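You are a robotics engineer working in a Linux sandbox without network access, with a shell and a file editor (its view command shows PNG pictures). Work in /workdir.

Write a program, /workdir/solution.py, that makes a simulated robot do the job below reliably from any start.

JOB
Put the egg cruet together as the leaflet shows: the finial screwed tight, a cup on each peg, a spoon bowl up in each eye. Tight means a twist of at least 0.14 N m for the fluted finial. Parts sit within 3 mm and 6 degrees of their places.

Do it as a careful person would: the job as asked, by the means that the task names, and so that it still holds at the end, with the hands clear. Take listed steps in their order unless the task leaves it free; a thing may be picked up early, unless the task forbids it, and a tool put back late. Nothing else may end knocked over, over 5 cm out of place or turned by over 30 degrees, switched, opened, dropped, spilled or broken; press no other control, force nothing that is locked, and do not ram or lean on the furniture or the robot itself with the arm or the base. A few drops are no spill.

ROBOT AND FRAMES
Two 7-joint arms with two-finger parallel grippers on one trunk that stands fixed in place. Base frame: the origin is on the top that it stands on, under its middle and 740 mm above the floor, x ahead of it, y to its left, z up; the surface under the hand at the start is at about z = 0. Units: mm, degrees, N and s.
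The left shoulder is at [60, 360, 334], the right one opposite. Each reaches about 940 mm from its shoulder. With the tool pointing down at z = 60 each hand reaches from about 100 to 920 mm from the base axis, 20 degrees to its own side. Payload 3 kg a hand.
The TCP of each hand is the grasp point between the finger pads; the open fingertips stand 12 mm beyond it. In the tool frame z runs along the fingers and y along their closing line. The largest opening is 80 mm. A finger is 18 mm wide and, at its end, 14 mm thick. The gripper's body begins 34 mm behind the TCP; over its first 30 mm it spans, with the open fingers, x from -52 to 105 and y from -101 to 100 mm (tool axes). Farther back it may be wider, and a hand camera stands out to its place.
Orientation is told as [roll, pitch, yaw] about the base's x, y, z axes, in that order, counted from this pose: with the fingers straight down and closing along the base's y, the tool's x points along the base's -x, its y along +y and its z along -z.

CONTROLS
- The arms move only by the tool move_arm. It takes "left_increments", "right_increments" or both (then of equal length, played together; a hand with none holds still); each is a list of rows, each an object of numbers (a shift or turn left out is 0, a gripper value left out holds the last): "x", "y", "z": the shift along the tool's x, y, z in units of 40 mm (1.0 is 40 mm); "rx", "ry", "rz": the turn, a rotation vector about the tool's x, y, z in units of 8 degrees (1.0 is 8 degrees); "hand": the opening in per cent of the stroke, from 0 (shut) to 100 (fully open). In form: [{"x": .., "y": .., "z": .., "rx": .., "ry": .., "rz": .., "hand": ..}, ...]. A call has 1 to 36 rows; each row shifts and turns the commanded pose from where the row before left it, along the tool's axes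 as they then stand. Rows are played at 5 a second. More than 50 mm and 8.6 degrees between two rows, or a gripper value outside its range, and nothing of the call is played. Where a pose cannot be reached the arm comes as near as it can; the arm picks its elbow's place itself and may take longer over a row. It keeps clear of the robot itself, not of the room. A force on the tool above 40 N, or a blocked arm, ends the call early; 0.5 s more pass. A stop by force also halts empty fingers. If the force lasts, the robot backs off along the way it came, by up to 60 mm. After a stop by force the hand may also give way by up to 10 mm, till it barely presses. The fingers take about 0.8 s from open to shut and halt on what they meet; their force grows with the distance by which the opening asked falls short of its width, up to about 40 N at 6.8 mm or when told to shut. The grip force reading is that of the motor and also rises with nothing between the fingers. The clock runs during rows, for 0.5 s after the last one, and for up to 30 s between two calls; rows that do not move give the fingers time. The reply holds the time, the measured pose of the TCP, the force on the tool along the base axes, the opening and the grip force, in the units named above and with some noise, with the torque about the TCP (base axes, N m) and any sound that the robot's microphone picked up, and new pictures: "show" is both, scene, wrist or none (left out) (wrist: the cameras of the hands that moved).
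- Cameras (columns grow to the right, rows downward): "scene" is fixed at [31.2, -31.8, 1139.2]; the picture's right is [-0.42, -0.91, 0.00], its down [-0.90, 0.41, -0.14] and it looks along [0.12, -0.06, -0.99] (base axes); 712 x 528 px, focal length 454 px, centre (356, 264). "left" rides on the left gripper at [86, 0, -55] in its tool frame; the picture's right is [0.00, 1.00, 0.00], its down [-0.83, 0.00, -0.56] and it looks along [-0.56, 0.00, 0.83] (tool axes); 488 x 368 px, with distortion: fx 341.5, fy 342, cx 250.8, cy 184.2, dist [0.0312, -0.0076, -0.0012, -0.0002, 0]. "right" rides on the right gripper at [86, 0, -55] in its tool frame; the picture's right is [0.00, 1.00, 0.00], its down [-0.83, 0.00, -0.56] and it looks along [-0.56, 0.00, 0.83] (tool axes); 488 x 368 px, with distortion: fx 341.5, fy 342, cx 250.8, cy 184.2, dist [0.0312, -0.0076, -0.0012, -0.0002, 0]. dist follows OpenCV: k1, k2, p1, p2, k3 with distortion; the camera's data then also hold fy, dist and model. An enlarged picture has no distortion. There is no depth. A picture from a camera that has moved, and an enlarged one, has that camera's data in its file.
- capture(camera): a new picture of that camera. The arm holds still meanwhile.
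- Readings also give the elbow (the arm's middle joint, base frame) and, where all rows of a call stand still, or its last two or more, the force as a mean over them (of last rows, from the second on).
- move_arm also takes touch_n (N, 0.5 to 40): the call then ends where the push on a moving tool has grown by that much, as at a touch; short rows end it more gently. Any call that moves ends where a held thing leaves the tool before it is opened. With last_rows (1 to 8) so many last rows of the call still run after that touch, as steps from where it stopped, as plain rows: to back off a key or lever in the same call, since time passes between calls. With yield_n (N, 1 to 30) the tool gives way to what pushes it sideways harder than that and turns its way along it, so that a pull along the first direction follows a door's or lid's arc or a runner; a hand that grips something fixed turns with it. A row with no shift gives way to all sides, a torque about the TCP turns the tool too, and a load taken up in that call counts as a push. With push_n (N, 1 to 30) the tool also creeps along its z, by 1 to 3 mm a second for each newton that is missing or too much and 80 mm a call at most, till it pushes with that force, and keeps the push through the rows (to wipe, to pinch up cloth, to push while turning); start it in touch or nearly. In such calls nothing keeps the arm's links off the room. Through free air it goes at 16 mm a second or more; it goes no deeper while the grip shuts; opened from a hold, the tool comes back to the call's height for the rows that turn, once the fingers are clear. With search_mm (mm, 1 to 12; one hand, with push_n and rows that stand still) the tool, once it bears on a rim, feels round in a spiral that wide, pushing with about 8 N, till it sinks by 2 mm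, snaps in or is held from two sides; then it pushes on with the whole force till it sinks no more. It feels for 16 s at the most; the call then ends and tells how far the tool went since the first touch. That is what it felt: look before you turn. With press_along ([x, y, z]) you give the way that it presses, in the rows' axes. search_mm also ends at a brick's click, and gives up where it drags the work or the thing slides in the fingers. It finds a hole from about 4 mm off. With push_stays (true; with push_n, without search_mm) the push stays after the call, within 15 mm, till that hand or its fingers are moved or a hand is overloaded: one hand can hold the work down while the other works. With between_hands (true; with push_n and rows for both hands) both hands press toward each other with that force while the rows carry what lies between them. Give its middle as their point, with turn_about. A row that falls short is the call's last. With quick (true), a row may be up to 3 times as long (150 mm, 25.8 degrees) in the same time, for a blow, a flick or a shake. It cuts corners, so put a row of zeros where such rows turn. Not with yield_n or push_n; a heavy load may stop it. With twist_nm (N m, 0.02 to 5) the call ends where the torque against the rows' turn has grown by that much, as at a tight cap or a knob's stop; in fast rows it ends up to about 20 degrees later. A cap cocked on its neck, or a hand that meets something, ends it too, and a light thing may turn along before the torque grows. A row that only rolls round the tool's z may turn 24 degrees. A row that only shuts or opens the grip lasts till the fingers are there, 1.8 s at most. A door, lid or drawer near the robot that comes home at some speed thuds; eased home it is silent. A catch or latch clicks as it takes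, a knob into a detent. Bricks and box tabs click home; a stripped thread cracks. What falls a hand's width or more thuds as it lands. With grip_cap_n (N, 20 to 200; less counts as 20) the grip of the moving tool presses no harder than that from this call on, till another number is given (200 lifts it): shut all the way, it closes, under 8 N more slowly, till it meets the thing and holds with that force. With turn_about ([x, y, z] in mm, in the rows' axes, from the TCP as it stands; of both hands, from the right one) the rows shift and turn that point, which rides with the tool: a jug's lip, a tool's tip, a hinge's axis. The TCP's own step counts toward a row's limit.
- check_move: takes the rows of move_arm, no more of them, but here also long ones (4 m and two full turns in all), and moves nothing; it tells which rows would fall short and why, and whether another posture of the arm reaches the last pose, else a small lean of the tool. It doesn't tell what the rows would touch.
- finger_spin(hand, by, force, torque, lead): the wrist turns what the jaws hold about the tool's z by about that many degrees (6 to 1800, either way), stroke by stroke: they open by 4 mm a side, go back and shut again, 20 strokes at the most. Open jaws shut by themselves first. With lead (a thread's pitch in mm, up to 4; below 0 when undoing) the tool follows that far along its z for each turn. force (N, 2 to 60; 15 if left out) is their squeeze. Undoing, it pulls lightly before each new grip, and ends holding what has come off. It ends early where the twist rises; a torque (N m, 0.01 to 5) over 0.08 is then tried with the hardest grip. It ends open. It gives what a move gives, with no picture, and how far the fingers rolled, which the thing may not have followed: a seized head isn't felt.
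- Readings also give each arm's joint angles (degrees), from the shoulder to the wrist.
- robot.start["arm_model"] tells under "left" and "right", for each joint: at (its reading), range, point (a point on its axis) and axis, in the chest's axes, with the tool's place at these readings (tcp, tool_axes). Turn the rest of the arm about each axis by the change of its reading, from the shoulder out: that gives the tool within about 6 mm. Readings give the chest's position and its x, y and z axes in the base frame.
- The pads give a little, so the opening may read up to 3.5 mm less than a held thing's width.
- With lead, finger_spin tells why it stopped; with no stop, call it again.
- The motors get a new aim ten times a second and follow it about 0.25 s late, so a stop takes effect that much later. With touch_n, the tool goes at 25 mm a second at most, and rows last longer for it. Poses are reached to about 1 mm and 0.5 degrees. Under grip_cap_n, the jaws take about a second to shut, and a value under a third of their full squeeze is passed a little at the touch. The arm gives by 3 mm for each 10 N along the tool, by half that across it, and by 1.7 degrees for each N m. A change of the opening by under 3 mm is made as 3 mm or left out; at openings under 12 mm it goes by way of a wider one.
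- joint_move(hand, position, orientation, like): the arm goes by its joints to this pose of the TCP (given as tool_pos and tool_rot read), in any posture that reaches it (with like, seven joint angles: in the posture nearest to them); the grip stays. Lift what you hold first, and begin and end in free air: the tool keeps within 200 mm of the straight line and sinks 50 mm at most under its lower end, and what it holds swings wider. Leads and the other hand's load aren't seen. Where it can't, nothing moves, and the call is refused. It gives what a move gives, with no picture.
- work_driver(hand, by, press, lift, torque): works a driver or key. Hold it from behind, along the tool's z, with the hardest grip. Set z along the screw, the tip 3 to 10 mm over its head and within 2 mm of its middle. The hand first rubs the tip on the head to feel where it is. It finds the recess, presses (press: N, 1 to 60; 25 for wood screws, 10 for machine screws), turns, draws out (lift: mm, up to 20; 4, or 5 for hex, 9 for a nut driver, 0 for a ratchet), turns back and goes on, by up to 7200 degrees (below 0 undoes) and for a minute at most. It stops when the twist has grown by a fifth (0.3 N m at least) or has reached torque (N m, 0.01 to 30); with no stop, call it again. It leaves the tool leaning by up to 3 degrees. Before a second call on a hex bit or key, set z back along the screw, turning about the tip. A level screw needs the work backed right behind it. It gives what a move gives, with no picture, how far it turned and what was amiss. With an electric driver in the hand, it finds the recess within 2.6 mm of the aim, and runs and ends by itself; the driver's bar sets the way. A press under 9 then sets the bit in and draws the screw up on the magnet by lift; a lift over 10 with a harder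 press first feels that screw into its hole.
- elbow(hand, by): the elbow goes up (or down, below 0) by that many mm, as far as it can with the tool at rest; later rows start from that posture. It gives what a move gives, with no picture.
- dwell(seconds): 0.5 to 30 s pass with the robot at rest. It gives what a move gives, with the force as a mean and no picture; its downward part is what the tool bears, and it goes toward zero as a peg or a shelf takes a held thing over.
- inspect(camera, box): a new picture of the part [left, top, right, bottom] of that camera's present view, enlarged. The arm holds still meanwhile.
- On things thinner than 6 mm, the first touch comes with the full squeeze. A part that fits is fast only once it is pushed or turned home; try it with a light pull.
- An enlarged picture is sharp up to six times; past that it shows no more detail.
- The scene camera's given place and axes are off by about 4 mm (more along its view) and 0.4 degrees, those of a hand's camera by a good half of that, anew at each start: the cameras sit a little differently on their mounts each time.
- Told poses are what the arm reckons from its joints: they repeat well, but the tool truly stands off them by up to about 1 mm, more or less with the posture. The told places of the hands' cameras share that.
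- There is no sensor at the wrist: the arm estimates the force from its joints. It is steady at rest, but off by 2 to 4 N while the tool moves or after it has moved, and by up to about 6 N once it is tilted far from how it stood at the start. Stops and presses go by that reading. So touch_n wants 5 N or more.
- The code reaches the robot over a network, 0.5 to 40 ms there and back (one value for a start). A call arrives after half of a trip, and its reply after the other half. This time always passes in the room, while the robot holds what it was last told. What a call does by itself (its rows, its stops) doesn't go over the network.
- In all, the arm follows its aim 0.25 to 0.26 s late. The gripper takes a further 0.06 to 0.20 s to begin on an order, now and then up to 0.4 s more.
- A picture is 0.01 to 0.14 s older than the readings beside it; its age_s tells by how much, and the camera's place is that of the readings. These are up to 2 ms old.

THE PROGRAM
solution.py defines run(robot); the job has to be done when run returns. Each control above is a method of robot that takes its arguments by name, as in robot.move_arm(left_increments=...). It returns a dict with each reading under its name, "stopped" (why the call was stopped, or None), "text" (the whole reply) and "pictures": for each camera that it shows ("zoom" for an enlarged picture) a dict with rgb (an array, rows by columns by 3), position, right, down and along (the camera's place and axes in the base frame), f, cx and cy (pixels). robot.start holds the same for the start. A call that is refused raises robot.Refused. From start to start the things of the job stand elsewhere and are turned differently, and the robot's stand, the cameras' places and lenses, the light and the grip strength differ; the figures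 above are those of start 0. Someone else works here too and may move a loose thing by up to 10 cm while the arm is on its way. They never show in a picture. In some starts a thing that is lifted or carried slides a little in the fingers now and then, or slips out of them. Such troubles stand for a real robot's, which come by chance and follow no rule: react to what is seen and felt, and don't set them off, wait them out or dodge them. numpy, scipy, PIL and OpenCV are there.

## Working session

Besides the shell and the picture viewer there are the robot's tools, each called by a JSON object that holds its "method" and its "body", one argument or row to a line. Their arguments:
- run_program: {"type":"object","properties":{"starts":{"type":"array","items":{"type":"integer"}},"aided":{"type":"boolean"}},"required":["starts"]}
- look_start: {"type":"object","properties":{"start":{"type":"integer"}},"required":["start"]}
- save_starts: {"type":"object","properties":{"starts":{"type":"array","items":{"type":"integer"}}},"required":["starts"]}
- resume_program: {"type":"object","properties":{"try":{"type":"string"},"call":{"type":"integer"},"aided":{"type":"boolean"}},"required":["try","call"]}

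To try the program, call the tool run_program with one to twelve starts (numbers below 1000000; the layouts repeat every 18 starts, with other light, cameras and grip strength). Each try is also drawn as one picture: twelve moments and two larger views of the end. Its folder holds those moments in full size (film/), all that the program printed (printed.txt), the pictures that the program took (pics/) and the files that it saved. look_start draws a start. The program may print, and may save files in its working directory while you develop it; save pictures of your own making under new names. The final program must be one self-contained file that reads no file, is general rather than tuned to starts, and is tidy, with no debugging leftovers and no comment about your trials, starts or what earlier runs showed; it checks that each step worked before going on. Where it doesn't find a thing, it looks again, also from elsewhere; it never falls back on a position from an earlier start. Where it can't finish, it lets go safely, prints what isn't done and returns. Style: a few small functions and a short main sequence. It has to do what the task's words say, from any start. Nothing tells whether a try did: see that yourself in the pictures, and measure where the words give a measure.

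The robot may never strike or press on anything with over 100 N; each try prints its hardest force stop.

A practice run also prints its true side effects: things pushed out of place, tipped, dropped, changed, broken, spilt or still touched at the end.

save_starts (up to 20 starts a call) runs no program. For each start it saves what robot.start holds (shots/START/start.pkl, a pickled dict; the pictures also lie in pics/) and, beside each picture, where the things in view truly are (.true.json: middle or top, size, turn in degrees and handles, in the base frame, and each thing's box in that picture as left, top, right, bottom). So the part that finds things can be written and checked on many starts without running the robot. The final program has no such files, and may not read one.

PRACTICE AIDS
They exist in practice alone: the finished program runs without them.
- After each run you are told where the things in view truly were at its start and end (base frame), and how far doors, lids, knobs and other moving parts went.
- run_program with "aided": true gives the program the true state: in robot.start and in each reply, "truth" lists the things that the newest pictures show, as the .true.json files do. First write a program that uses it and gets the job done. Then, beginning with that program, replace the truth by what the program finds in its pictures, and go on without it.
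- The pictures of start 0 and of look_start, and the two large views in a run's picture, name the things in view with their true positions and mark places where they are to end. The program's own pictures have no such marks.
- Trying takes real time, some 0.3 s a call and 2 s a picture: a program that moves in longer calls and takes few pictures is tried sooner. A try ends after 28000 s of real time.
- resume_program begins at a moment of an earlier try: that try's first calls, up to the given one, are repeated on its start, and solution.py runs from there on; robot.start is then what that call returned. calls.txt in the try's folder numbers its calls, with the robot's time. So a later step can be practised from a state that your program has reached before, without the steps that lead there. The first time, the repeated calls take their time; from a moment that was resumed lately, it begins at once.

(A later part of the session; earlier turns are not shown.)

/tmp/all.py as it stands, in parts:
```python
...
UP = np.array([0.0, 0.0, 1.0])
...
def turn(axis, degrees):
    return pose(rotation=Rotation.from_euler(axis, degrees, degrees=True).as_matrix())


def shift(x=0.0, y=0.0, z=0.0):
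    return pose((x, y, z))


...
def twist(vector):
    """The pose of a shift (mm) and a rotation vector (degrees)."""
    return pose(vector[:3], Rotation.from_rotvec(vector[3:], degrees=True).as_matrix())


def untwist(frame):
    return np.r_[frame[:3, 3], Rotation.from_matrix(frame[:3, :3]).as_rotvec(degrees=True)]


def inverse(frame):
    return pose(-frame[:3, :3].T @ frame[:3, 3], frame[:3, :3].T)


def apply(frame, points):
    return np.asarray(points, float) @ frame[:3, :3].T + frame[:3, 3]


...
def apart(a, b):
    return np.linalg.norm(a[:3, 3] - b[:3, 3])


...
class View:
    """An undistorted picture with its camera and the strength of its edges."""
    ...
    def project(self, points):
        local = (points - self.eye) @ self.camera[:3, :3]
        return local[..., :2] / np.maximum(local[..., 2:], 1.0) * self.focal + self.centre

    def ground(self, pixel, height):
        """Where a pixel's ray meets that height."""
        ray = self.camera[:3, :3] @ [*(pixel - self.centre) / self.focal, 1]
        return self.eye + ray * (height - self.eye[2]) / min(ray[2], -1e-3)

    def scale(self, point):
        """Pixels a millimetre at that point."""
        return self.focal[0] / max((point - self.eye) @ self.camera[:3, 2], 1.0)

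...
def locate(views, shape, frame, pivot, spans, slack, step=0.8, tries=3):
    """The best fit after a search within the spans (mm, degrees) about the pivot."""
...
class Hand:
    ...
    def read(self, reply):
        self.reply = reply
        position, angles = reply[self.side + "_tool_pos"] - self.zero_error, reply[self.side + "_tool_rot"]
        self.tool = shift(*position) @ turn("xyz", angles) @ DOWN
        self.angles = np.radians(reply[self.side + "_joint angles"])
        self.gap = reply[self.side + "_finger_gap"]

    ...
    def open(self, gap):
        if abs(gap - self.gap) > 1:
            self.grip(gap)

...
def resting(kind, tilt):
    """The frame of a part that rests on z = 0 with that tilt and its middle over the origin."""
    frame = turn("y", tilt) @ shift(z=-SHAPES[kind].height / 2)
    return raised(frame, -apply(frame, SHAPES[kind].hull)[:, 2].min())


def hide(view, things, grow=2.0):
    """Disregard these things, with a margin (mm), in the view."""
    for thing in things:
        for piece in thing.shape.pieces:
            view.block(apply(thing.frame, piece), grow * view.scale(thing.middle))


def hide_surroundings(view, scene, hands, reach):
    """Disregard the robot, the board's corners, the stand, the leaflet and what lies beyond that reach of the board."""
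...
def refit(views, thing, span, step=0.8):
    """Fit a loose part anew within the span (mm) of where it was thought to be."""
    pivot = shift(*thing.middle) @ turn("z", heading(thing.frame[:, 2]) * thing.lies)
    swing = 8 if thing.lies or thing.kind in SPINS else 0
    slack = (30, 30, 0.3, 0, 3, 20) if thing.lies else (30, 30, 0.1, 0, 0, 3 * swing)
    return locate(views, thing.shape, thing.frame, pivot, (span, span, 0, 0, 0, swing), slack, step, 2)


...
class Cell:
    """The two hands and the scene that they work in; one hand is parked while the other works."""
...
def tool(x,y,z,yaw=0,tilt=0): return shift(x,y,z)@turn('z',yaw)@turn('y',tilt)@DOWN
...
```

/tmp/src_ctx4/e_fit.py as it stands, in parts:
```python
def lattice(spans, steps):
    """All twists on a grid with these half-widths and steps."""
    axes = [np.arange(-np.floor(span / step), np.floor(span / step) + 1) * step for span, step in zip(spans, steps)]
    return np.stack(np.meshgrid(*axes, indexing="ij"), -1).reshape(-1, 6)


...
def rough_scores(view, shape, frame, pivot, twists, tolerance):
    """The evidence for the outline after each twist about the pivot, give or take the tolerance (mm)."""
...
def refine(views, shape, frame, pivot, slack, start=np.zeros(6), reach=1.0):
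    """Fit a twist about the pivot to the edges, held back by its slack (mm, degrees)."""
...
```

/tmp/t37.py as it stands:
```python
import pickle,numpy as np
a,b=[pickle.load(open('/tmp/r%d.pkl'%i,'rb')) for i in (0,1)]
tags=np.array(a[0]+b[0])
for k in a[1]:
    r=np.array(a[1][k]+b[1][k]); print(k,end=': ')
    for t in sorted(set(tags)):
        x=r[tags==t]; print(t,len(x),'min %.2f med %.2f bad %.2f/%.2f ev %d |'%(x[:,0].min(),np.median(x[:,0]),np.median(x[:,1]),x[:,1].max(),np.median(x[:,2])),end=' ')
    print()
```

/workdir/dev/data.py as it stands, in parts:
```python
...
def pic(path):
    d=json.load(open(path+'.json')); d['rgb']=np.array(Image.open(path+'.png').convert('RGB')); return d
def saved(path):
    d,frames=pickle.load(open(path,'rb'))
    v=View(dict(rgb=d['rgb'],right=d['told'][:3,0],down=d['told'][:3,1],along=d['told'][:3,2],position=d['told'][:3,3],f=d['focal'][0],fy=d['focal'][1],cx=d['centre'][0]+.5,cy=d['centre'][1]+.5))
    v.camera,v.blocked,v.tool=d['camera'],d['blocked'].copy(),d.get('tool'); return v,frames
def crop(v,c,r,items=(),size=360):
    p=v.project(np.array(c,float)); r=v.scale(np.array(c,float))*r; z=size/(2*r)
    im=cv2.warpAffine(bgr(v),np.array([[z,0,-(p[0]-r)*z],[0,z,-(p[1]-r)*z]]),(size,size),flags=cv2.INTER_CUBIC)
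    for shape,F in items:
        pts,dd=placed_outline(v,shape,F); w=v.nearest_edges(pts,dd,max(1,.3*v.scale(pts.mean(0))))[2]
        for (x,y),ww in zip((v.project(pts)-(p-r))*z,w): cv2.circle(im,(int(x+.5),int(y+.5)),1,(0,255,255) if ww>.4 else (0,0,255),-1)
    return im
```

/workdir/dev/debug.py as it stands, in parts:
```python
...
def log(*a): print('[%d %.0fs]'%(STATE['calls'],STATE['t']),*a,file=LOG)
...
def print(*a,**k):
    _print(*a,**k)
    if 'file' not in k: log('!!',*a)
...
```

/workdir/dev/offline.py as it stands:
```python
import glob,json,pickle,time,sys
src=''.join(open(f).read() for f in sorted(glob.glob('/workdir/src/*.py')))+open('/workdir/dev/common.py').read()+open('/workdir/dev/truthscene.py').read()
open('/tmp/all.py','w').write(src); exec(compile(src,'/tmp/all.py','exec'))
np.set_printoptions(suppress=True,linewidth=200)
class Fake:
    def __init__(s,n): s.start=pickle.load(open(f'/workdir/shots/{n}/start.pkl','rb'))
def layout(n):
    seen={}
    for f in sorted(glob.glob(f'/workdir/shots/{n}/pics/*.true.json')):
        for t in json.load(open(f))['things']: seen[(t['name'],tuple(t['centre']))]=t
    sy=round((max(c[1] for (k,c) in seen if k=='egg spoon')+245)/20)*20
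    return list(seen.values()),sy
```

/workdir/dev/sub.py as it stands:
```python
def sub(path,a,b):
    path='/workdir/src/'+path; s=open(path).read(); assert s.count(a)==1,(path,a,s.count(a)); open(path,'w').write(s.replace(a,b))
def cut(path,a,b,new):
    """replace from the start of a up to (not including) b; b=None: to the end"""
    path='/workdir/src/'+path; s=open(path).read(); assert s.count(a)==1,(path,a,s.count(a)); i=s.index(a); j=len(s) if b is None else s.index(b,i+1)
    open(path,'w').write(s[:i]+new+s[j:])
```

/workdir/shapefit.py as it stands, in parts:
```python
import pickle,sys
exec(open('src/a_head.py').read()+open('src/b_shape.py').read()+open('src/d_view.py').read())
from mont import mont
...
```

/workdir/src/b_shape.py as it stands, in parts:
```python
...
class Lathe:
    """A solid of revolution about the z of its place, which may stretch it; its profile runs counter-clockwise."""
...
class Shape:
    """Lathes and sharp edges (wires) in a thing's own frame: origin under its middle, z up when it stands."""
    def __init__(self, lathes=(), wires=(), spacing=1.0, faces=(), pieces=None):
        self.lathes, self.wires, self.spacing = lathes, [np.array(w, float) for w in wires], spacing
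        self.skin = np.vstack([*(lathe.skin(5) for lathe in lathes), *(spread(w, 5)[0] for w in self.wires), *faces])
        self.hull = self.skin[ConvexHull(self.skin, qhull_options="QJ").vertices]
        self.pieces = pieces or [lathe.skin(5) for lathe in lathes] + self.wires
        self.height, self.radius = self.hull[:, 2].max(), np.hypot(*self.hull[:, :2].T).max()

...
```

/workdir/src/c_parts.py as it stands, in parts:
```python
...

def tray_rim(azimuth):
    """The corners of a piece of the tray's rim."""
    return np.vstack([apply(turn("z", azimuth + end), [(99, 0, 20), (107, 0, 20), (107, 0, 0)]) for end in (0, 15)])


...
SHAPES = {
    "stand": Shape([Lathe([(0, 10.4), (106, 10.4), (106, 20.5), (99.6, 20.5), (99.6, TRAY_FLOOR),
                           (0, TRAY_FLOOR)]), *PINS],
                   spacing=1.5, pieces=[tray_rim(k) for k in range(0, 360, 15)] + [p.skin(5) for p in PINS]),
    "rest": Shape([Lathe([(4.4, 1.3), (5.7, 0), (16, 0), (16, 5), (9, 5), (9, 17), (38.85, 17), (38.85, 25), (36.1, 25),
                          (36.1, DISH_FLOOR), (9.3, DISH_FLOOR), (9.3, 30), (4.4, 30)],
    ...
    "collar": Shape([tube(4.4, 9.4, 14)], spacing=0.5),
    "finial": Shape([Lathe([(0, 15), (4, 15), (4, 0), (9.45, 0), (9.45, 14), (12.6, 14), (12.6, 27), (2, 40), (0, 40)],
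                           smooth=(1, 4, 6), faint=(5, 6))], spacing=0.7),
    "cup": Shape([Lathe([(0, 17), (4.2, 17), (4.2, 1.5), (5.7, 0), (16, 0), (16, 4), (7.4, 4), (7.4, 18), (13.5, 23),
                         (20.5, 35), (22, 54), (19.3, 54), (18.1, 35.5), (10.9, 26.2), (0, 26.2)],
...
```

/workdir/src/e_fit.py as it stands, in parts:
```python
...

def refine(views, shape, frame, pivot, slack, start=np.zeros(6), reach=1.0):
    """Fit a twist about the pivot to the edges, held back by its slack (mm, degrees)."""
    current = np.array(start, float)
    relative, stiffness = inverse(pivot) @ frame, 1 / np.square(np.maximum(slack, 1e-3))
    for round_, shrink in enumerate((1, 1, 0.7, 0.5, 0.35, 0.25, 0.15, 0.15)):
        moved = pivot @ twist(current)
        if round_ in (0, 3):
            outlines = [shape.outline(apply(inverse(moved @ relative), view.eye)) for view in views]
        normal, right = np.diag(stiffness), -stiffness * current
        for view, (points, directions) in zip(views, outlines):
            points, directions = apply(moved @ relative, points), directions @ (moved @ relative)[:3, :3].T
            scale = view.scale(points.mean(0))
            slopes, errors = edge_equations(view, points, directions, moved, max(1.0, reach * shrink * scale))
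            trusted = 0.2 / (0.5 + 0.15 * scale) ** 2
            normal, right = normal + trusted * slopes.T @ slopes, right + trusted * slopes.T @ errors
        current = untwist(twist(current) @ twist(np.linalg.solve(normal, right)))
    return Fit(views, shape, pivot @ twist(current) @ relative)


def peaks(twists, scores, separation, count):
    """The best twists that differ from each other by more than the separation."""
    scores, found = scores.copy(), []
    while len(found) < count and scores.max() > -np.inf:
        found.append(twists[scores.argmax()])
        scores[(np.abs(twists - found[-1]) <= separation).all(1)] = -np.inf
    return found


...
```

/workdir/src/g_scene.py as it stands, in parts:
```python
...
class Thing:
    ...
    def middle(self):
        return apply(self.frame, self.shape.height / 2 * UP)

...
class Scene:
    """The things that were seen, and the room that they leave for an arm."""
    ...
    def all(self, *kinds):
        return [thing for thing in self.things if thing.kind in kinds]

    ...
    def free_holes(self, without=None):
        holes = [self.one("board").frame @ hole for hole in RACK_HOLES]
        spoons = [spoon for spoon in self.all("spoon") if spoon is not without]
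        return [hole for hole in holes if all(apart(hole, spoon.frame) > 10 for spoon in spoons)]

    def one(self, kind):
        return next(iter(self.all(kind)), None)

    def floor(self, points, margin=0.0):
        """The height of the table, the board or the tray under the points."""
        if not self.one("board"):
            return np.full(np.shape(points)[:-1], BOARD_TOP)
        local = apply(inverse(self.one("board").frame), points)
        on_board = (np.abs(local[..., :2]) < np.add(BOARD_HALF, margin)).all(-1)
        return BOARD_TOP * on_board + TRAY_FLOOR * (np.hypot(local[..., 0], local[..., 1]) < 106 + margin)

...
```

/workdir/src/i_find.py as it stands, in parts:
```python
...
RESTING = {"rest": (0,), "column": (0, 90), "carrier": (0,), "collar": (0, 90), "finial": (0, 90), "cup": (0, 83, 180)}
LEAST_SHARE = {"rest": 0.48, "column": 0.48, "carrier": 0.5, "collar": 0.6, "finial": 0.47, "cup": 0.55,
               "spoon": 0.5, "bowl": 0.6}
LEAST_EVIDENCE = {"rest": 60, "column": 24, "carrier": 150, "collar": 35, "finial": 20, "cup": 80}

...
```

{"method": "run_program", "body": {
  "starts": [103,88,73,74,76,78]
}}

```text
start 103: the program ran to its end; ended at 1532 s after 824 calls; force stops 0; side effects: none; picture: runs/036_start103/film.png
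truly, at the start (base frame, mm): spoon rest middle [450.0, 140.0, 24.0], turned -90.0 degrees; cream column middle [328.0, 162.0, 29.0], turned 162.0 degrees; spoon carrier middle [463.0, -214.0, 17.0], turned 31.0 degrees; black collar middle [286.0, 371.0, 16.0], turned -107.0 degrees; plated egg cup middle [172.0, 95.0, 27.0], turned -56.0 degrees; egg spoon middle [254.0, -265.0, 65.0], turned -90.0 degrees; plated egg cup middle [29.0, 193.0, 27.0], turned 80.0 degrees; egg spoon middle [254.0, -315.0, 65.0], turned -90.0 degrees; plated egg cup middle [333.0, 248.0, 36.0], turned -72.0 degrees; plated egg cup middle [428.0, 379.0, 36.0], turned 168.0 degrees; egg spoon middle [314.0, -266.0, 65.0], turned -90.0 degrees; plated egg cup middle [406.0, 239.0, 36.0], turned -171.0 degrees; egg spoon middle [314.0, -315.0, 65.0], turned -90.0 degrees; plated egg cup middle [576.0, 400.0, 19.0], turned -48.0 degrees; egg spoon middle [314.0, -365.0, 65.0], turned -90.0 degrees; fluted finial middle [381.0, -178.0, 22.0], turned 63.0 degrees
truly, at the end (base frame, mm): spoon rest middle [355.0, -21.0, 40.0], turned -61.0 degrees; cream column middle [354.0, -20.0, 75.0], turned -139.0 degrees; spoon carrier middle [355.0, -19.0, 103.0], turned 91.0 degrees; black collar middle [355.0, -20.0, 118.0], turned 166.0 degrees; plated egg cup middle [290.0, 19.0, 52.0], turned 48.0 degrees; egg spoon middle [371.0, -45.0, 101.0], turned 30.0 degrees; plated egg cup middle [289.0, -57.0, 52.0], turned -56.0 degrees; egg spoon middle [325.0, -19.0, 101.0], turned -90.0 degrees; plated egg cup middle [356.0, 56.0, 52.0], turned -27.0 degrees; egg spoon middle [340.0, -45.0, 101.0], turned -30.0 degrees; plated egg cup middle [420.0, -58.0, 52.0], turned 136.0 degrees;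 egg spoon middle [371.0, 7.0, 101.0], turned 150.0 degrees; plated egg cup middle [421.0, 17.0, 52.0], turned -155.0 degrees; egg spoon middle [386.0, -19.0, 101.0], turned 90.0 degrees; plated egg cup middle [355.0, -96.0, 52.0], turned -28.0 degrees; egg spoon middle [340.0, 7.0, 101.0], turned -150.0 degrees
Trying anew: the carrier is not in the fingers (opening 0.0 mm)

start 88: the program ran to its end; ended at 533 s after 304 calls; force stops 0; side effects: none; picture: runs/036_start88/film.png
truly, at the start (base frame, mm): spoon rest middle [450.0, 40.0, 24.0], turned -90.0 degrees; cream column middle [502.0, -253.0, 29.0], turned -71.0 degrees; spoon carrier middle [433.0, -321.0, 17.0], turned -180.0 degrees; plated egg cup middle [155.0, -4.0, 19.0], turned 87.0 degrees; egg spoon middle [254.0, -365.0, 65.0], turned -90.0 degrees; plated egg cup middle [252.0, 265.0, 36.0], turned 81.0 degrees; egg spoon middle [254.0, -415.0, 65.0], turned -90.0 degrees; plated egg cup middle [395.0, 182.0, 36.0], turned -179.0 degrees; egg spoon middle [254.0, -465.0, 65.0], turned -90.0 degrees; plated egg cup middle [365.0, 263.0, 36.0], turned 27.0 degrees; egg spoon middle [314.0, -366.0, 65.0], turned -90.0 degrees; plated egg cup middle [479.0, 210.0, 36.0], turned -84.0 degrees; egg spoon middle [314.0, -415.0, 65.0], turned -90.0 degrees; plated egg cup middle [451.0, 330.0, 19.0], turned 174.0 degrees; egg spoon middle [314.0, -465.0, 65.0], turned -90.0 degrees; fluted finial middle [501.0, -32.0, 22.0], turned 144.0 degrees
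truly, at the end (base frame, mm): spoon rest middle [355.0, -121.0, 40.0], turned -73.0 degrees; cream column middle [355.0, -119.0, 75.0], turned 156.0 degrees; spoon carrier middle [355.0, -120.0, 103.0], turned -90.0 degrees; black collar middle [355.0, -120.0, 118.0], turned -17.0 degrees; plated egg cup middle [155.0, -4.0, 19.0], turned 87.0 degrees; egg spoon middle [254.0, -365.0, 65.0], turned -90.0 degrees; plated egg cup middle [252.0, 265.0, 36.0], turned 81.0 degrees; egg spoon middle [254.0, -415.0, 65.0], turned -90.0 degrees; plated egg cup middle [395.0, 182.0, 36.0], turned -179.0 degrees; egg spoon middle [254.0, -465.0, 65.0], turned -90.0 degrees; plated egg cup middle [365.0, 263.0, 36.0], turned 27.0 degrees; egg spoon middle [314.0, -366.0, 65.0], turned -90.0 degrees; plated egg cup middle [479.0, 210.0, 36.0], turned -84.0 degrees; egg spoon middle [314.0, -415.0, 65.0], turned -90.0 degrees; plated egg cup middle [451.0, 330.0, 19.0], turned 174.0 degrees; egg spoon middle [314.0, -465.0, 65.0], turned -90.0 degrees
Trying anew: the finial is out of reach
Trying anew: the finial is out of reach
Trying anew: the finial is out of reach
Trying anew: the finial is out of reach
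Trying anew: the finial is out of reach
Trying anew: the finial is out of reach
Trying anew: the finial is out of reach
Giving up: the finial is out of reach. Not done: tightening, cup, cup, cup, cup, cup, cup, spoon, spoon, spoon, spoon, spoon, spoon.

start 73: the program ran to its end; ended at 1352 s after 771 calls; force stops 0; side effects: none; picture: runs/036_start73/film.png
truly, at the start (base frame, mm): spoon rest middle [450.0, 40.0, 24.0], turned -90.0 degrees; cream column middle [320.0, 46.0, 29.0], turned -151.0 degrees; spoon carrier middle [446.0, -324.0, 17.0], turned -72.0 degrees; plated egg cup middle [246.0, 224.0, 36.0], turned -100.0 degrees; egg spoon middle [254.0, -365.0, 65.0], turned -90.0 degrees; egg spoon middle [254.0, -415.0, 65.0], turned -90.0 degrees; plated egg cup middle [366.0, 123.0, 36.0], turned 175.0 degrees; egg spoon middle [254.0, -465.0, 65.0], turned -90.0 degrees; plated egg cup middle [331.0, 237.0, 36.0], turned 89.0 degrees; egg spoon middle [314.0, -366.0, 65.0], turned -90.0 degrees; plated egg cup middle [482.0, 263.0, 36.0], turned -47.0 degrees; egg spoon middle [314.0, -415.0, 65.0], turned -90.0 degrees; plated egg cup middle [400.0, 323.0, 18.0], turned -1.0 degrees; egg spoon middle [314.0, -465.0, 65.0], turned -90.0 degrees; fluted finial middle [355.0, -280.0, 29.0], turned -90.0 degrees; cruet leaflet middle [628.0, -97.0, 133.0], turned -88.0 degrees
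truly, at the end (base frame, mm): spoon rest middle [355.0, -120.0, 40.0], turned -60.0 degrees; cream column middle [355.0, -119.0, 75.0], turned -60.0 degrees; spoon carrier middle [356.0, -120.0, 103.0], turned 30.0 degrees; black collar middle [355.0, -120.0, 118.0], turned 142.0 degrees; plated egg cup middle [246.0, 224.0, 36.0], turned -100.0 degrees; egg spoon middle [254.0, -365.0, 65.0], turned -90.0 degrees; plated egg cup middle [457.0, -440.0, 36.0], turned -12.0 degrees; egg spoon middle [254.0, -415.0, 65.0], turned -90.0 degrees; plated egg cup middle [366.0, 123.0, 36.0], turned 175.0 degrees; egg spoon middle [254.0, -465.0, 65.0], turned -90.0 degrees; plated egg cup middle [331.0, 237.0, 36.0], turned 89.0 degrees; egg spoon middle [314.0, -366.0, 65.0], turned -90.0 degrees; plated egg cup middle [482.0, 263.0, 36.0], turned -47.0 degrees; egg spoon middle [314.0, -415.0, 65.0], turned -90.0 degrees; plated egg cup middle [400.0, 323.0, 18.0], turned -1.0 degrees; egg spoon middle [314.0, -465.0, 65.0], turned -90.0 degrees
Trying anew: no loose finial was found
Trying anew: no loose finial was found
Trying anew: no loose finial was found
Trying anew: no loose finial was found
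Trying anew: no loose finial was found
Trying anew: no loose finial was found
Trying anew: no loose finial was found
Giving up: no loose finial was found. Not done: finial, tightening, cup, cup, cup, cup, cup, cup, spoon, spoon, spoon, spoon, spoon, spoon.

start 74: the program ran to its end; ended at 1423 s after 796 calls; force stops 0; side effects: none; picture: runs/036_start74/film.png
truly, at the start (base frame, mm): spoon rest middle [464.0, 38.0, 24.0], turned 93.0 degrees; cream column middle [373.0, 15.0, 29.0], turned -54.0 degrees; spoon carrier middle [482.0, -313.0, 17.0], turned 6.0 degrees; black collar middle [284.0, 141.0, 16.0], turned 58.0 degrees; plated egg cup middle [110.0, 33.0, 27.0], turned 172.0 degrees; egg spoon middle [254.0, -365.0, 65.0], turned -90.0 degrees; plated egg cup middle [219.0, 226.0, 36.0], turned -172.0 degrees; egg spoon middle [254.0, -415.0, 65.0], turned -90.0 degrees; plated egg cup middle [332.0, 103.0, 36.0], turned 95.0 degrees; egg spoon middle [254.0, -465.0, 65.0], turned -90.0 degrees; plated egg cup middle [383.0, 249.0, 36.0], turned -91.0 degrees; egg spoon middle [314.0, -366.0, 65.0], turned -90.0 degrees; plated egg cup middle [501.0, 134.0, 36.0], turned -36.0 degrees; egg spoon middle [314.0, -415.0, 65.0], turned -90.0 degrees; plated egg cup middle [322.0, 274.0, 36.0], turned -10.0 degrees; egg spoon middle [314.0, -465.0, 65.0], turned -90.0 degrees
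truly, at the end (base frame, mm): spoon rest middle [355.0, -120.0, 40.0], turned 119.0 degrees; cream column middle [355.0, -121.0, 75.0], turned -15.0 degrees; spoon carrier middle [355.0, -121.0, 103.0], turned 148.0 degrees; plated egg cup middle [289.0, -158.0, 52.0], turned 6.0 degrees; egg spoon middle [370.0, -147.0, 101.0], turned 30.0 degrees; plated egg cup middle [290.0, -82.0, 52.0], turned -53.0 degrees; egg spoon middle [325.0, -119.0, 101.0], turned -90.0 degrees; plated egg cup middle [355.0, -196.0, 52.0], turned 80.0 degrees; egg spoon middle [339.0, -146.0, 101.0], turned -30.0 degrees; plated egg cup middle [420.0, -83.0, 52.0], turned -91.0 degrees; egg spoon middle [371.0, -95.0, 101.0], turned 150.0 degrees; plated egg cup middle [356.0, -44.0, 52.0], turned -97.0 degrees; egg spoon middle [384.0, -122.0, 101.0], turned 90.0 degrees; plated egg cup middle [420.0, -158.0, 52.0], turned -25.0 degrees; egg spoon middle [342.0, -94.0, 101.0], turned -150.0 degrees; fluted finial middle [355.0, -120.0, 146.0], turned 15.0 degrees

start 76: the program ran to its end; ended at 1690 s after 928 calls; force stops 0; side effects: none; picture: runs/036_start76/film.png
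truly, at the start (base frame, mm): spoon rest middle [450.0, 40.0, 24.0], turned -90.0 degrees; cream column middle [381.0, 8.0, 29.0], turned -87.0 degrees; spoon carrier middle [462.0, -338.0, 17.0], turned 93.0 degrees; black collar middle [210.0, 96.0, 16.0], turned -118.0 degrees; plated egg cup middle [267.0, 186.0, 36.0], turned 126.0 degrees; egg spoon middle [254.0, -365.0, 65.0], turned -90.0 degrees; plated egg cup middle [120.0, 245.0, 27.0], turned 70.0 degrees; egg spoon middle [254.0, -415.0, 65.0], turned -90.0 degrees; plated egg cup middle [343.0, 156.0, 36.0], turned -32.0 degrees; egg spoon middle [254.0, -465.0, 65.0], turned -90.0 degrees; plated egg cup middle [550.0, 279.0, 19.0], turned 96.0 degrees; egg spoon middle [314.0, -366.0, 65.0], turned -90.0 degrees; plated egg cup middle [421.0, 151.0, 36.0], turned 42.0 degrees; egg spoon middle [314.0, -415.0, 65.0], turned -90.0 degrees; plated egg cup middle [406.0, 233.0, 36.0], turned 80.0 degrees; egg spoon middle [314.0, -465.0, 65.0], turned -90.0 degrees
truly, at the end (base frame, mm): spoon rest middle [355.0, -120.0, 40.0], turned -73.0 degrees; cream column middle [355.0, -120.0, 75.0], turned -87.0 degrees; spoon carrier middle [355.0, -120.0, 103.0], turned -149.0 degrees; black collar middle [355.0, -120.0, 118.0], turned -117.0 degrees; plated egg cup middle [290.0, -82.0, 52.0], turned -144.0 degrees; egg spoon middle [371.0, -144.0, 101.0], turned 30.0 degrees; plated egg cup middle [289.0, -158.0, 52.0], turned -49.0 degrees; egg spoon middle [326.0, -120.0, 101.0], turned -90.0 degrees; plated egg cup middle [421.0, -158.0, 52.0], turned -63.0 degrees; egg spoon middle [341.0, -146.0, 101.0], turned -30.0 degrees; plated egg cup middle [355.0, -45.0, 52.0], turned -96.0 degrees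; egg spoon middle [370.0, -94.0, 101.0], turned 150.0 degrees; plated egg cup middle [420.0, -83.0, 52.0], turned 42.0 degrees; egg spoon middle [385.0, -119.0, 101.0], turned 90.0 degrees; plated egg cup middle [355.0, -196.0, 52.0], turned 19.0 degrees; egg spoon middle [340.0, -94.0, 101.0], turned -150.0 degrees
Trying anew: no loose finial was found

start 78: the program ran to its end; ended at 1367 s after 751 calls; force stops 0; side effects: none; picture: runs/036_start78/film.png
truly, at the start (base frame, mm): spoon rest middle [450.0, 40.0, 24.0], turned -90.0 degrees; cream column middle [375.0, 68.0, 29.0], turned -19.0 degrees; spoon carrier middle [434.0, -321.0, 17.0], turned -151.0 degrees; black collar middle [274.0, 7.0, 16.0], turned 8.0 degrees; plated egg cup middle [214.0, 45.0, 36.0], turned -30.0 degrees; egg spoon middle [254.0, -365.0, 65.0], turned -90.0 degrees; plated egg cup middle [244.0, 266.0, 36.0], turned -77.0 degrees; egg spoon middle [254.0, -415.0, 65.0], turned -90.0 degrees; plated egg cup middle [374.0, 324.0, 19.0], turned -10.0 degrees; egg spoon middle [254.0, -465.0, 65.0], turned -90.0 degrees; plated egg cup middle [350.0, 220.0, 36.0], turned -90.0 degrees; egg spoon middle [314.0, -366.0, 65.0], turned -90.0 degrees; plated egg cup middle [476.0, 325.0, 19.0], turned 3.0 degrees; egg spoon middle [314.0, -415.0, 65.0], turned -90.0 degrees; plated egg cup middle [535.0, 177.0, 19.0], turned -77.0 degrees; egg spoon middle [314.0, -465.0, 65.0], turned -90.0 degrees
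truly, at the end (base frame, mm): spoon rest middle [355.0, -119.0, 40.0], turned -60.0 degrees; cream column middle [355.0, -119.0, 75.0], turned -15.0 degrees; spoon carrier middle [355.0, -119.0, 103.0], turned -88.0 degrees; plated egg cup middle [289.0, -81.0, 52.0], turned 46.0 degrees; egg spoon middle [371.0, -145.0, 101.0], turned 34.0 degrees; plated egg cup middle [420.0, -157.0, 52.0], turned -97.0 degrees; egg spoon middle [326.0, -120.0, 101.0], turned -87.0 degrees; plated egg cup middle [355.0, -196.0, 52.0], turned -6.0 degrees; egg spoon middle [341.0, -145.0, 101.0], turned -27.0 degrees; plated egg cup middle [422.0, -82.0, 52.0], turned -105.0 degrees; egg spoon middle [369.0, -93.0, 101.0], turned 154.0 degrees; plated egg cup middle [356.0, -44.0, 52.0], turned 156.0 degrees; egg spoon middle [385.0, -119.0, 101.0], turned 94.0 degrees; plated egg cup middle [289.0, -158.0, 52.0], turned -126.0 degrees; egg spoon middle [339.0, -93.0, 101.0], turned -144.0 degrees; fluted finial middle [355.0, -120.0, 146.0], turned -25.0 degrees
```

```bash
cd /workdir; grep "leaflet" runs/036_start88/log.txt | cut -c1-150; tail -22 runs/036_start88/log.txt | grep -v usual | cut -c1-160 | head -14; grep "finial" runs/036_start76/log.txt | cut -c1-140 | head -6; cat > /tmp/t40.py <<'EOF'
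exec(open('/workdir/dev/data.py').read())
ims=[]
for r,c in (('036_start73',(355,-280,29)),('036_start76',None)):
    if c is None:
        import re; c=eval(re.findall(r"\('finial', (\[.*?\])",open('/workdir/runs/%s/log.txt'%r).read())[0]); print(c)
    k=0
    for f in sorted(glob.glob('/workdir/runs/%s/pics/*_zoom.json'%r)):
        d=json.load(open(f)); 
        if d['position'][2]<330: continue
        v=View(pic(f[:-5])); p=v.project(np.array(c,float))
        if np.linalg.norm(p-v.size/2)<70 and k<4: ims.append(crop(v,c,30,[],300)); k+=1; print(f[-14:],np.round(d['position']))
ims+=[ims[0]*0]*(8-len(ims))
cv2.imwrite('/workdir/v/m.png',np.vstack([np.hstack(ims[:4]),np.hstack(ims[4:])]))
EOF
rm -f v/m.png; python3 /tmp/t40.py
```

```text
[45 93s]   find_leaflet leaflet d [-41.    1.3   0.    0.    0.1   0.1] share 0.78 shown 0.48 ev 254 (534.5 -119.6 0.0) ln 0.1
[50 105s]   find_leaflet leaflet d [-41.1  -0.4   0.    0.    0.4   0.1] share 0.79 shown 0.49 ev 529 (534.4 -121.4 0.0) ln 0.4
[241 437s]   sees finial d [ 1.3  0.   0.1 -0.   3.9  0.7] share 0.76 shown 1.00 ev 51 (485.7 -44.0 21.8) ln 89.7
[249 449s] take gap 39.7 cpu 0
[254 454s]   see_held finial d [-6.5 -0.5  6.5 -0.3  1.2  0. ] share 0.59 shown 0.83 ev 27 (236.4 126.4 36.3) ln 90.7
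[259 462s] make_room done cpu 8
[269 479s] choose_plan finial [256. 120.  22.] right cost 0.1 | (258 120 29) yaw -179 tilt -30 -> (360 -115 154) yaw 44 tilt 60 cpu 0
[271 480s]   sees finial d [ 0.1  0.3  0.  -0.  -0.3  0.4] share 0.73 shown 1.00 ev 33 (235.7 120.4 21.7) ln 89.9
[279 493s] take gap 24.8 cpu 0
[284 502s]   see_held finial d [ 0.2 -0.3  1.  -0.1  0.3 -0.5] share 0.53 shown 0.80 ev 7 (354.6 -121.3 152.2) ln 0.9
[288 508s]   * move_arm row 4 (right hand): changed by as much as was asked;   [360.4, -114.8, 155.1] F [1.6, 0.6, 3.0] gap 24.8
[288 508s] lower True dz 0.2 cpu 0
[292 512s]   seen_in_seat finial d [-0.6 -0.3 -0.  -0.1  0.   0. ] share 0.51 shown 1.00 ev 7 (355.3 -120.9 132.5) ln 0.1
[292 512s] !! Trying anew: the finial is out of reach
[293 514s] !! Trying anew: the finial is out of reach
[294 515s] !! Trying anew: the finial is out of reach
[356 615s] !! Trying anew: no loose finial was found
[404 711s] identify [ 351. -291.] -> ('finial', [357.1, -279.1, 29.0], 0) cpu 2
[420 750s] choose_plan finial [ 357. -279.   29.] right cost 0.0 | (359 -278 32) yaw 14 tilt 44 -> (357 -117 155) yaw 44 tilt 44 cpu 0
[422 751s]   sees finial d [-2.2 -0.2  0.  -0.   0.  -0. ] share 0.58 shown 1.00 ev 10 (354.9 -279.3 9.0) ln 0.0
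[435 768s]   see_held finial d [-0.1 -0.1  0.2  0.1  0.3  0.1] share 0.70 shown 0.59 ev 9 (355.9 -119.5 152.7) ln 0.5
[442 777s]   seen_in_seat finial d [-0.2  0.5 -0.  -0.  -0.1  0. ] share 0.63 shown 1.00 ev 13 (355.0 -119.2 132.5) ln 0.1
/073_zoom.json [ 456. -399.  430.]
/086_zoom.json [ 207. -291.  416.]
/133_zoom.json [455. -60. 428.]
/165_zoom.json [ 256. -209.  429.]
[357.1, -279.1, 29.0]
/072_zoom.json [ 456. -399.  429.]
/084_zoom.json [ 206. -290.  415.]
/125_zoom.json [456. -59. 428.]
/126_zoom.json [456. -59. 428.]
```

View /workdir/v/m.png

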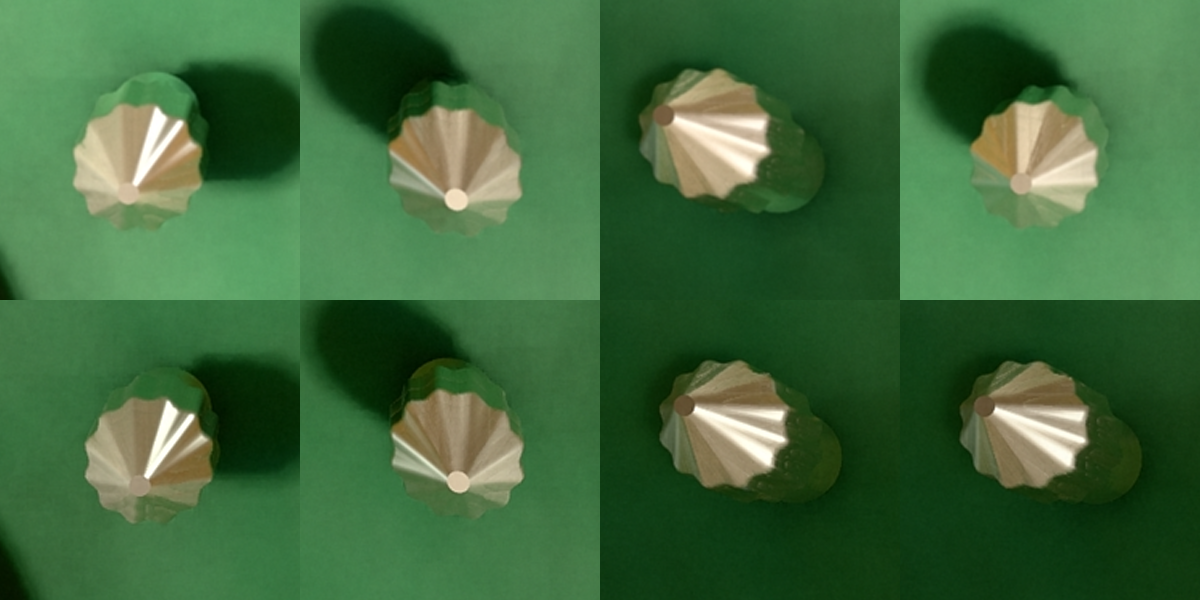

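```bash
cd /workdir && grep -h "identify" runs/036_start88/log.txt | sed 's/.*-> //' | tr '\n' ' '; echo; for r in runs/036_start*; do echo $r $(grep -h "identify" $r/log.txt | sed "s/.*-> ('//; s/'.*//" | sort | uniq -c | tr -s ' \n' ' '); done
```

```text
('carrier', [434.0, -321.6, 17.0], 0) cpu 2 ('column', [502.8, -253.6, 29.0], 0) cpu 2 ('collar', [95.4, 144.5, 7.0], 0) cpu 2 ('cup', [155.8, -5.6, 19.4], 85) cpu 2 ('finial', [123.6, -17.1, 12.6], 85) cpu 2 ('cup', [450.2, 328.6, 19.4], 84) cpu 2 ('cup', [251.9, 263.4, 36.0], 0) cpu 2 ('cup', [364.8, 261.4, 36.0], 0) cpu 2 ('cup', [478.6, 208.9, 36.0], 0) cpu 2 ('rest', [449.7, 38.9, 24.1], 0) cpu 2 ('cup', [394.7, 180.8, 36.0], 0) cpu 2 ('finial', [500.8, -32.6, 21.7], 88) cpu 2 
runs/036_start103 2 carrier 1 collar 1 column 6 cup 1 finial 1 rest
runs/036_start73 1 carrier 1 collar 1 column 6 cup 1 rest
runs/036_start74 1 carrier 1 collar 1 column 6 cup 1 finial 1 rest
runs/036_start76 1 carrier 1 collar 1 column 6 cup 1 finial 1 rest
runs/036_start78 1 carrier 1 collar 1 column 6 cup 2 finial 1 rest
runs/036_start88 1 carrier 1 collar 1 column 6 cup 2 finial 1 rest
```

```bash
cd /workdir && cat > /tmp/e7.py <<'EOF'
import sys; sys.path.insert(0,'/workdir/dev')
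from sub import *
sub('b_shape.py','''        self.height, self.radius = self''','''        self.looks = [self]
        self.height, self.radius = self''')
sub('c_parts.py','def tray_rim','''def fluted_finial():
    """The finial; its twelve lobes may be turned any way, so it has several looks."""
    body = Lathe([(0, 15), (4, 15), (4, 0), (9.45, 0), (9.45, 14), (12.6, 14), (12.6, 27), (2, 40), (0, 40)],
                 smooth=(1, 4, 5, 6), faint=(5, 6))
    angles = np.linspace(0, 2 * np.pi, 97)[:, None]
    lobes = np.hstack([np.cos(angles), np.sin(angles), 0 * angles]) * (12.35 - 0.55 * np.cos(12 * angles))
    looks = [Shape([body], [apply(turn("z", spin), lobes) + z * UP for z in (14, 27)], 0.7) for spin in range(0, 30, 6)]
    looks[0].looks = looks
    return looks[0]


def tray_rim''')
cut('c_parts.py','''    "finial": Shape(''','''    "cup": Shape(''','''    "finial": fluted_finial(),
''')
sub('e_fit.py','''def refine(views, shape, frame, pivot, slack, start=np.zeros(6), reach=1.0):
''','''def refine_look(views, shape, frame, pivot, slack, start=np.zeros(6), reach=1.0):
''')
sub('e_fit.py','''def peaks(''','''def refine(views, shape, *arguments, **options):
    return max((refine_look(views, look, *arguments, **options) for look in shape.looks), key=lambda f: f.evidence)


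def peaks(''')
sub('g_scene.py','''        return next(iter(self.all(kind)), None)''','''        return max(self.all(kind), key=lambda thing: thing.seat is not None, default=None)''')
EOF
python3 /tmp/e7.py; cat > /tmp/t41.py <<'EOF'
exec(open('/workdir/dev/data.py').read())
import re
runs=(sorted(glob.glob('/workdir/runs/03[56]_start*'))+['/workdir/runs/033_start61','/workdir/runs/033_start59'])[int(sys.argv[1])::2]
base=SHAPES['finial']
def variant(zs,smooth,faint):
    body=Lathe(base.lathes[0].profile,smooth=smooth,faint=faint); w=base.wires[0]*[1,1,0]
    L=[Shape([body],[apply(turn('z',s),w)+z*UP for z in zs],.7) for s in range(0,30,6)]; L[0].looks=L; return L[0]
M={'C1':base,'C2':variant((27,),(1,4,6),(5,6))}
out=[]
for r in runs:
    L=open(r+'/log.txt').read(); cal=re.findall(r'calibrate \[(.*?)\] \((\S+) (\S+)',L); err=twist(np.array(cal[0][0].split(),float)); sy=float(cal[0][2])
    hits=[(k,np.array(eval(m)),int(t)) for k,m,t in re.findall(r"identify \[.*?\] -> \('(\w+)', (\[.*?\]), (\d+)",L)]
    fin=[m for k,m,t in hits if k=='finial' and abs(m[0]-123.6)>1]+[np.array([355,-280,29])]*(r[-2:] in('73','76'))
    sc=Scene(); sc.things+=[Thing('board',shift(355,sy,9)),Thing('stand',shift(355,sy,9)),Thing('leaflet',shift(534,sy,0))]
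    cell=Cell(Fake(0))
    for f in sorted(glob.glob(r+'/pics/*_zoom.json')):
        d=json.load(open(f))
        if d['position'][2]<380 or int(f[-13:-10])>105: continue
        v=View(pic(f[:-5]),err); c=v.ground(v.size/2,22)
        if abs(v.scale(c)-368/120)>.8: continue
        hide_surroundings(v,sc,cell.hands,170); hide(v,[Thing('spoon',h) for h in sc.free_holes()],.5)
        pivot=shift(*c[:2],sc.floor(c)); tw=lattice((30,30,0,0,0,0),[2]*6); row=[]
        for name,S in M.items():
            SHAPES['finial']=S; best=[]
            for tilt in (0,90):
                frames=[pivot@turn('z',y)@resting('finial',tilt) for y in (range(0,360,12) if tilt else (0,))]
                s=np.array([rough_scores(v,S,F,pivot,tw,1.5) for F in frames]); a,b=np.unravel_index(s.argmax(),s.shape)
                t=Thing('finial',twist(tw[b])@frames[a]); h=t.middle[2]+sc.floor(t.middle)-pivot[2,3]; t.frame=shift(*v.ground(v.project(t.middle),h)-t.middle)@t.frame
                fit=refit([v],t,2.5); t.frame=fit.frame; best.append((fit.evidence,fit.share,tilt,t.middle))
            e,s,tilt,m=max(best,key=lambda x:x[0])
            near=[k for k,p,_ in hits if k!='finial' and np.linalg.norm((p-m)[:2])<25]
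            out.append((name,r[-2:],'TRUE' if any(np.linalg.norm((p-m)[:2])<7 for p in fin) else (near or ['none'])[0],tilt,round(e),round(s,2),m[:2].round().tolist()))
pickle.dump(out,open('/tmp/r%s.pkl'%sys.argv[1],'wb'))
EOF
time (python3 /tmp/t41.py 0 & python3 /tmp/t41.py 1; wait); cat > /tmp/t42.py <<'EOF'
import pickle
o=sum([pickle.load(open('/tmp/r%d.pkl'%i,'rb')) for i in (0,1)],[])
for n in sorted({x[0] for x in o}):
    print(n,'TRUE',sorted((x[4],float(x[5]),x[3],x[1]) for x in o if x[0]==n and x[2]=='TRUE'))
    for k in sorted({x[2] for x in o}-{'TRUE'}): 
        xs=sorted(((x[4],float(x[5]),x[3],x[1]) for x in o if x[0]==n and x[2]==k),reverse=True); print('   ',k,len(xs),xs[:4])
EOF
python3 /tmp/t42.py
```

```text
C1 TRUE [(22, 0.46, 90, '68'), (22, 0.48, 90, '61'), (25, 0.51, 0, '73'), (27, 0.52, 0, '73'), (32, 0.54, 90, '68'), (32, 0.56, 0, '73'), (34, 0.55, 90, '71'), (35, 0.56, 90, '78'), (35, 0.58, 0, '73'), (37, 0.57, 90, '59'), (41, 0.59, 90, '85'), (46, 0.65, 0, '76'), (50, 0.67, 0, '76'), (51, 0.6, 90, '85'), (51, 0.68, 0, '76'), (52, 0.68, 0, '76'), (53, 0.61, 90, '03'), (54, 0.61, 90, '71')]
    carrier 22 [(7, 0.38, 90, '88'), (-3, 0.33, 0, '70'), (-5, 0.31, 0, '70'), (-6, 0.3, 0, '88')]
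    collar 13 [(6, 0.38, 90, '68'), (-10, 0.3, 90, '03'), (-11, 0.26, 0, '85'), (-11, 0.26, 0, '78')]
    column 13 [(-2, 0.34, 0, '73'), (-3, 0.33, 0, '73'), (-7, 0.31, 0, '85'), (-8, 0.3, 0, '88')]
    cup 45 [(-4, 0.33, 90, '71'), (-7, 0.31, 90, '71'), (-8, 0.3, 0, '78'), (-8, 0.3, 0, '74')]
    none 52 [(56, 0.62, 90, '78'), (0, 0.35, 90, '68'), (-2, 0.34, 90, '76'), (-4, 0.33, 90, '71')]
    rest 0 []
C2 TRUE [(21, 0.47, 90, '68'), (25, 0.54, 0, '73'), (26, 0.54, 0, '73'), (28, 0.54, 90, '61'), (30, 0.57, 0, '73'), (32, 0.56, 90, '68'), (33, 0.59, 0, '73'), (34, 0.58, 90, '59'), (34, 0.58, 90, '78'), (35, 0.59, 90, '71'), (40, 0.62, 90, '85'), (44, 0.67, 0, '76'), (46, 0.69, 0, '76'), (47, 0.61, 90, '85'), (48, 0.61, 90, '03'), (49, 0.61, 90, '71'), (49, 0.71, 0, '76'), (50, 0.72, 0, '76')]
    carrier 21 [(13, 0.42, 90, '88'), (13, 0.42, 90, '70'), (7, 0.39, 90, '88'), (5, 0.38, 90, '70')]
    collar 13 [(10, 0.41, 90, '68'), (-10, 0.26, 0, '78'), (-10, 0.26, 0, '03'), (-11, 0.25, 0, '85')]
    column 13 [(-2, 0.33, 0, '73'), (-5, 0.31, 0, '61'), (-6, 0.31, 0, '85'), (-6, 0.31, 0, '73')]
    cup 43 [(5, 0.38, 90, '71'), (-2, 0.34, 90, '88'), (-3, 0.33, 90, '71'), (-6, 0.3, 90, '03')]
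    none 53 [(49, 0.62, 90, '78'), (10, 0.41, 90, '68'), (9, 0.4, 90, '70'), (4, 0.38, 90, '76')]
    rest 2 [(-25, 0.21, 90, '61'), (-33, 0.12, 0, '03')]
real	2m19.448s
user	4m27.379s
sys	0m1.425s
```

```bash
cd /workdir && grep "identify.*finial\|drop\|choose_plan finial" runs/036_start78/log.txt | cut -c1-130; grep "identify.*finial" runs/036_start88/log.txt | cut -c1-100; sed -i 's/"finial": 0.47/"finial": 0.45/; s/"finial": 20/"finial": 18/' src/i_find.py; cat > /tmp/t43.py <<'EOF'
exec(open('/workdir/dev/data.py').read())
fs=[f for f in sorted(glob.glob('/workdir/runs/03[13456]_start*/o*_finial.pkl'))]
fs=[f for i,f in enumerate(fs) if not('start70' in f and int(f.split('/o')[1].split('_')[0])>320)]
res={'C1':[]}; tags=[]; s=SHAPES['finial']
for f in fs[int(sys.argv[1])::2]:
    v,fr=saved(f); F=fr[0]; tag=f.split('/o')[1].split('_',1)[1][:7]; off=shift(*v.camera[:3,0]*16)
    def go(F):
        if tag=='sees_fi': return refit([v],Thing('finial',F),8)
        if tag=='seen_in': return locate([v],s,F,F,(2,2,0,0,0,0),(2,2,.5,.5,.5,5))
        if tag=='see_hel': return locate([v],s,F,v.tool@inverse(fr[0])@F if 0 else shift(*(F-fr[0])[:3,3])@v.tool,(6,0,6,0,12,0),(3,.3,3,.7,4,.7),1.0,4)
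        return locate([v],s,F,F,(0,0,5,0,0,0),(.3,.3,8,.3,.3,0))
    fit=go(F); bad=go(off@F); tags.append(tag); res['C1'].append((fit.share,bad.share,fit.evidence))
    if fit.share<.47 or apart(fit.frame,fr[1])>1.5: print(f[-45:],'%.2f'%fit.share,untwist(inverse(fr[1])@fit.frame).round(1))
pickle.dump((tags,res),open('/tmp/r%s.pkl'%sys.argv[1],'wb'))
EOF
python3 /tmp/t43.py 0 & python3 /tmp/t43.py 1; wait; python3 /tmp/t37.py
```

```text
[57 118s] identify [ 315. -307.] -> ('finial', [334.6, -297.4, 21.7], 90) cpu 2
[83 164s] identify [444. 304.] -> ('finial', [469.8, 321.9, 12.6], 84) cpu 2
[91 182s] drop [('finial', [470.0, 322.0, 13.0])] cpu 0
[256 430s] choose_plan finial [ 334. -295.   22.] left cost 0.3 | (335 -294 28) yaw -165 tilt -22 -> (362 -121 154) yaw -14 tilt 6
[71 143s] identify [120. -35.] -> ('finial', [123.6, -17.1, 12.6], 85) cpu 2
[94 184s] identify [488. -47.] -> ('finial', [500.8, -32.6, 21.7], 88) cpu 2
runs/031_start41/o284_seen_in_seat_finial.pkl 0.59 [-2.7 -0.4  0.7 -0.1  0.1 -1.1]
workdir/runs/031_start57/o228_sees_finial.pkl 0.67 [ 0.1  2.  -0.1  1.9 -0.3  0. ]
workdir/runs/035_start71/o273_sees_finial.pkl 0.67 [-0.2 -1.  -1.4 -3.1  0.5 -0. ]
workdir/runs/035_start85/o325_sees_finial.pkl 0.59 [-0.2  1.5  0.3  1.6  0.1 -0. ]
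workdir/runs/031_start41/o242_sees_finial.pkl 0.05 [-0.3 -1.7 -4.5 -1.8  0.3  0.1]
runs/031_start43/o331_seen_in_seat_finial.pkl 0.57 [-1.2 -0.8  0.8  0.1  0.1  9.9]
dir/runs/031_start57/o242_see_held_finial.pkl 0.65 [  1.6   0.6  -0.2  -0.6  -0.2 -13.3]
dir/runs/034_start66/o254_see_held_finial.pkl 0.76 [ 2.8  0.2  1.9 -0.5 -3.3  0. ]
dir/runs/034_start67/o316_see_held_finial.pkl 0.67 [-1.   0.  -3.6  0.6 -3.  -0.5]
dir/runs/035_start68/o409_see_held_finial.pkl 0.63 [-2.5 -0.1  0.2 -0.   5.6  0.3]
dir/runs/035_start71/o286_see_held_finial.pkl 0.73 [-0.   0.3 -2.7 -0.  -0.5 -0.5]
dir/runs/035_start85/o338_see_held_finial.pkl 0.49 [-5.4  0.  -4.8 -0.1  6.5 -0.1]
workdir/runs/036_start78/o091_sees_finial.pkl 0.29 [ 0.   0.7  0.3 -1.9 -0.1  0.1]
dir/runs/036_start78/o272_see_held_finial.pkl 0.60 [-4.8  0.1 -2.9 -0.   4.5 -0.4]
C1: finial_ 16 min 0.55 med 0.59 bad 0.14/0.19 ev 40 | see_hel 29 min 0.49 med 0.68 bad 0.18/0.52 ev 43 | seen_in 26 min 0.53 med 0.69 bad 0.15/0.27 ev 50 | sees_fi 40 min 0.05 med 0.64 bad 0.19/0.35 ev 51 | 
```

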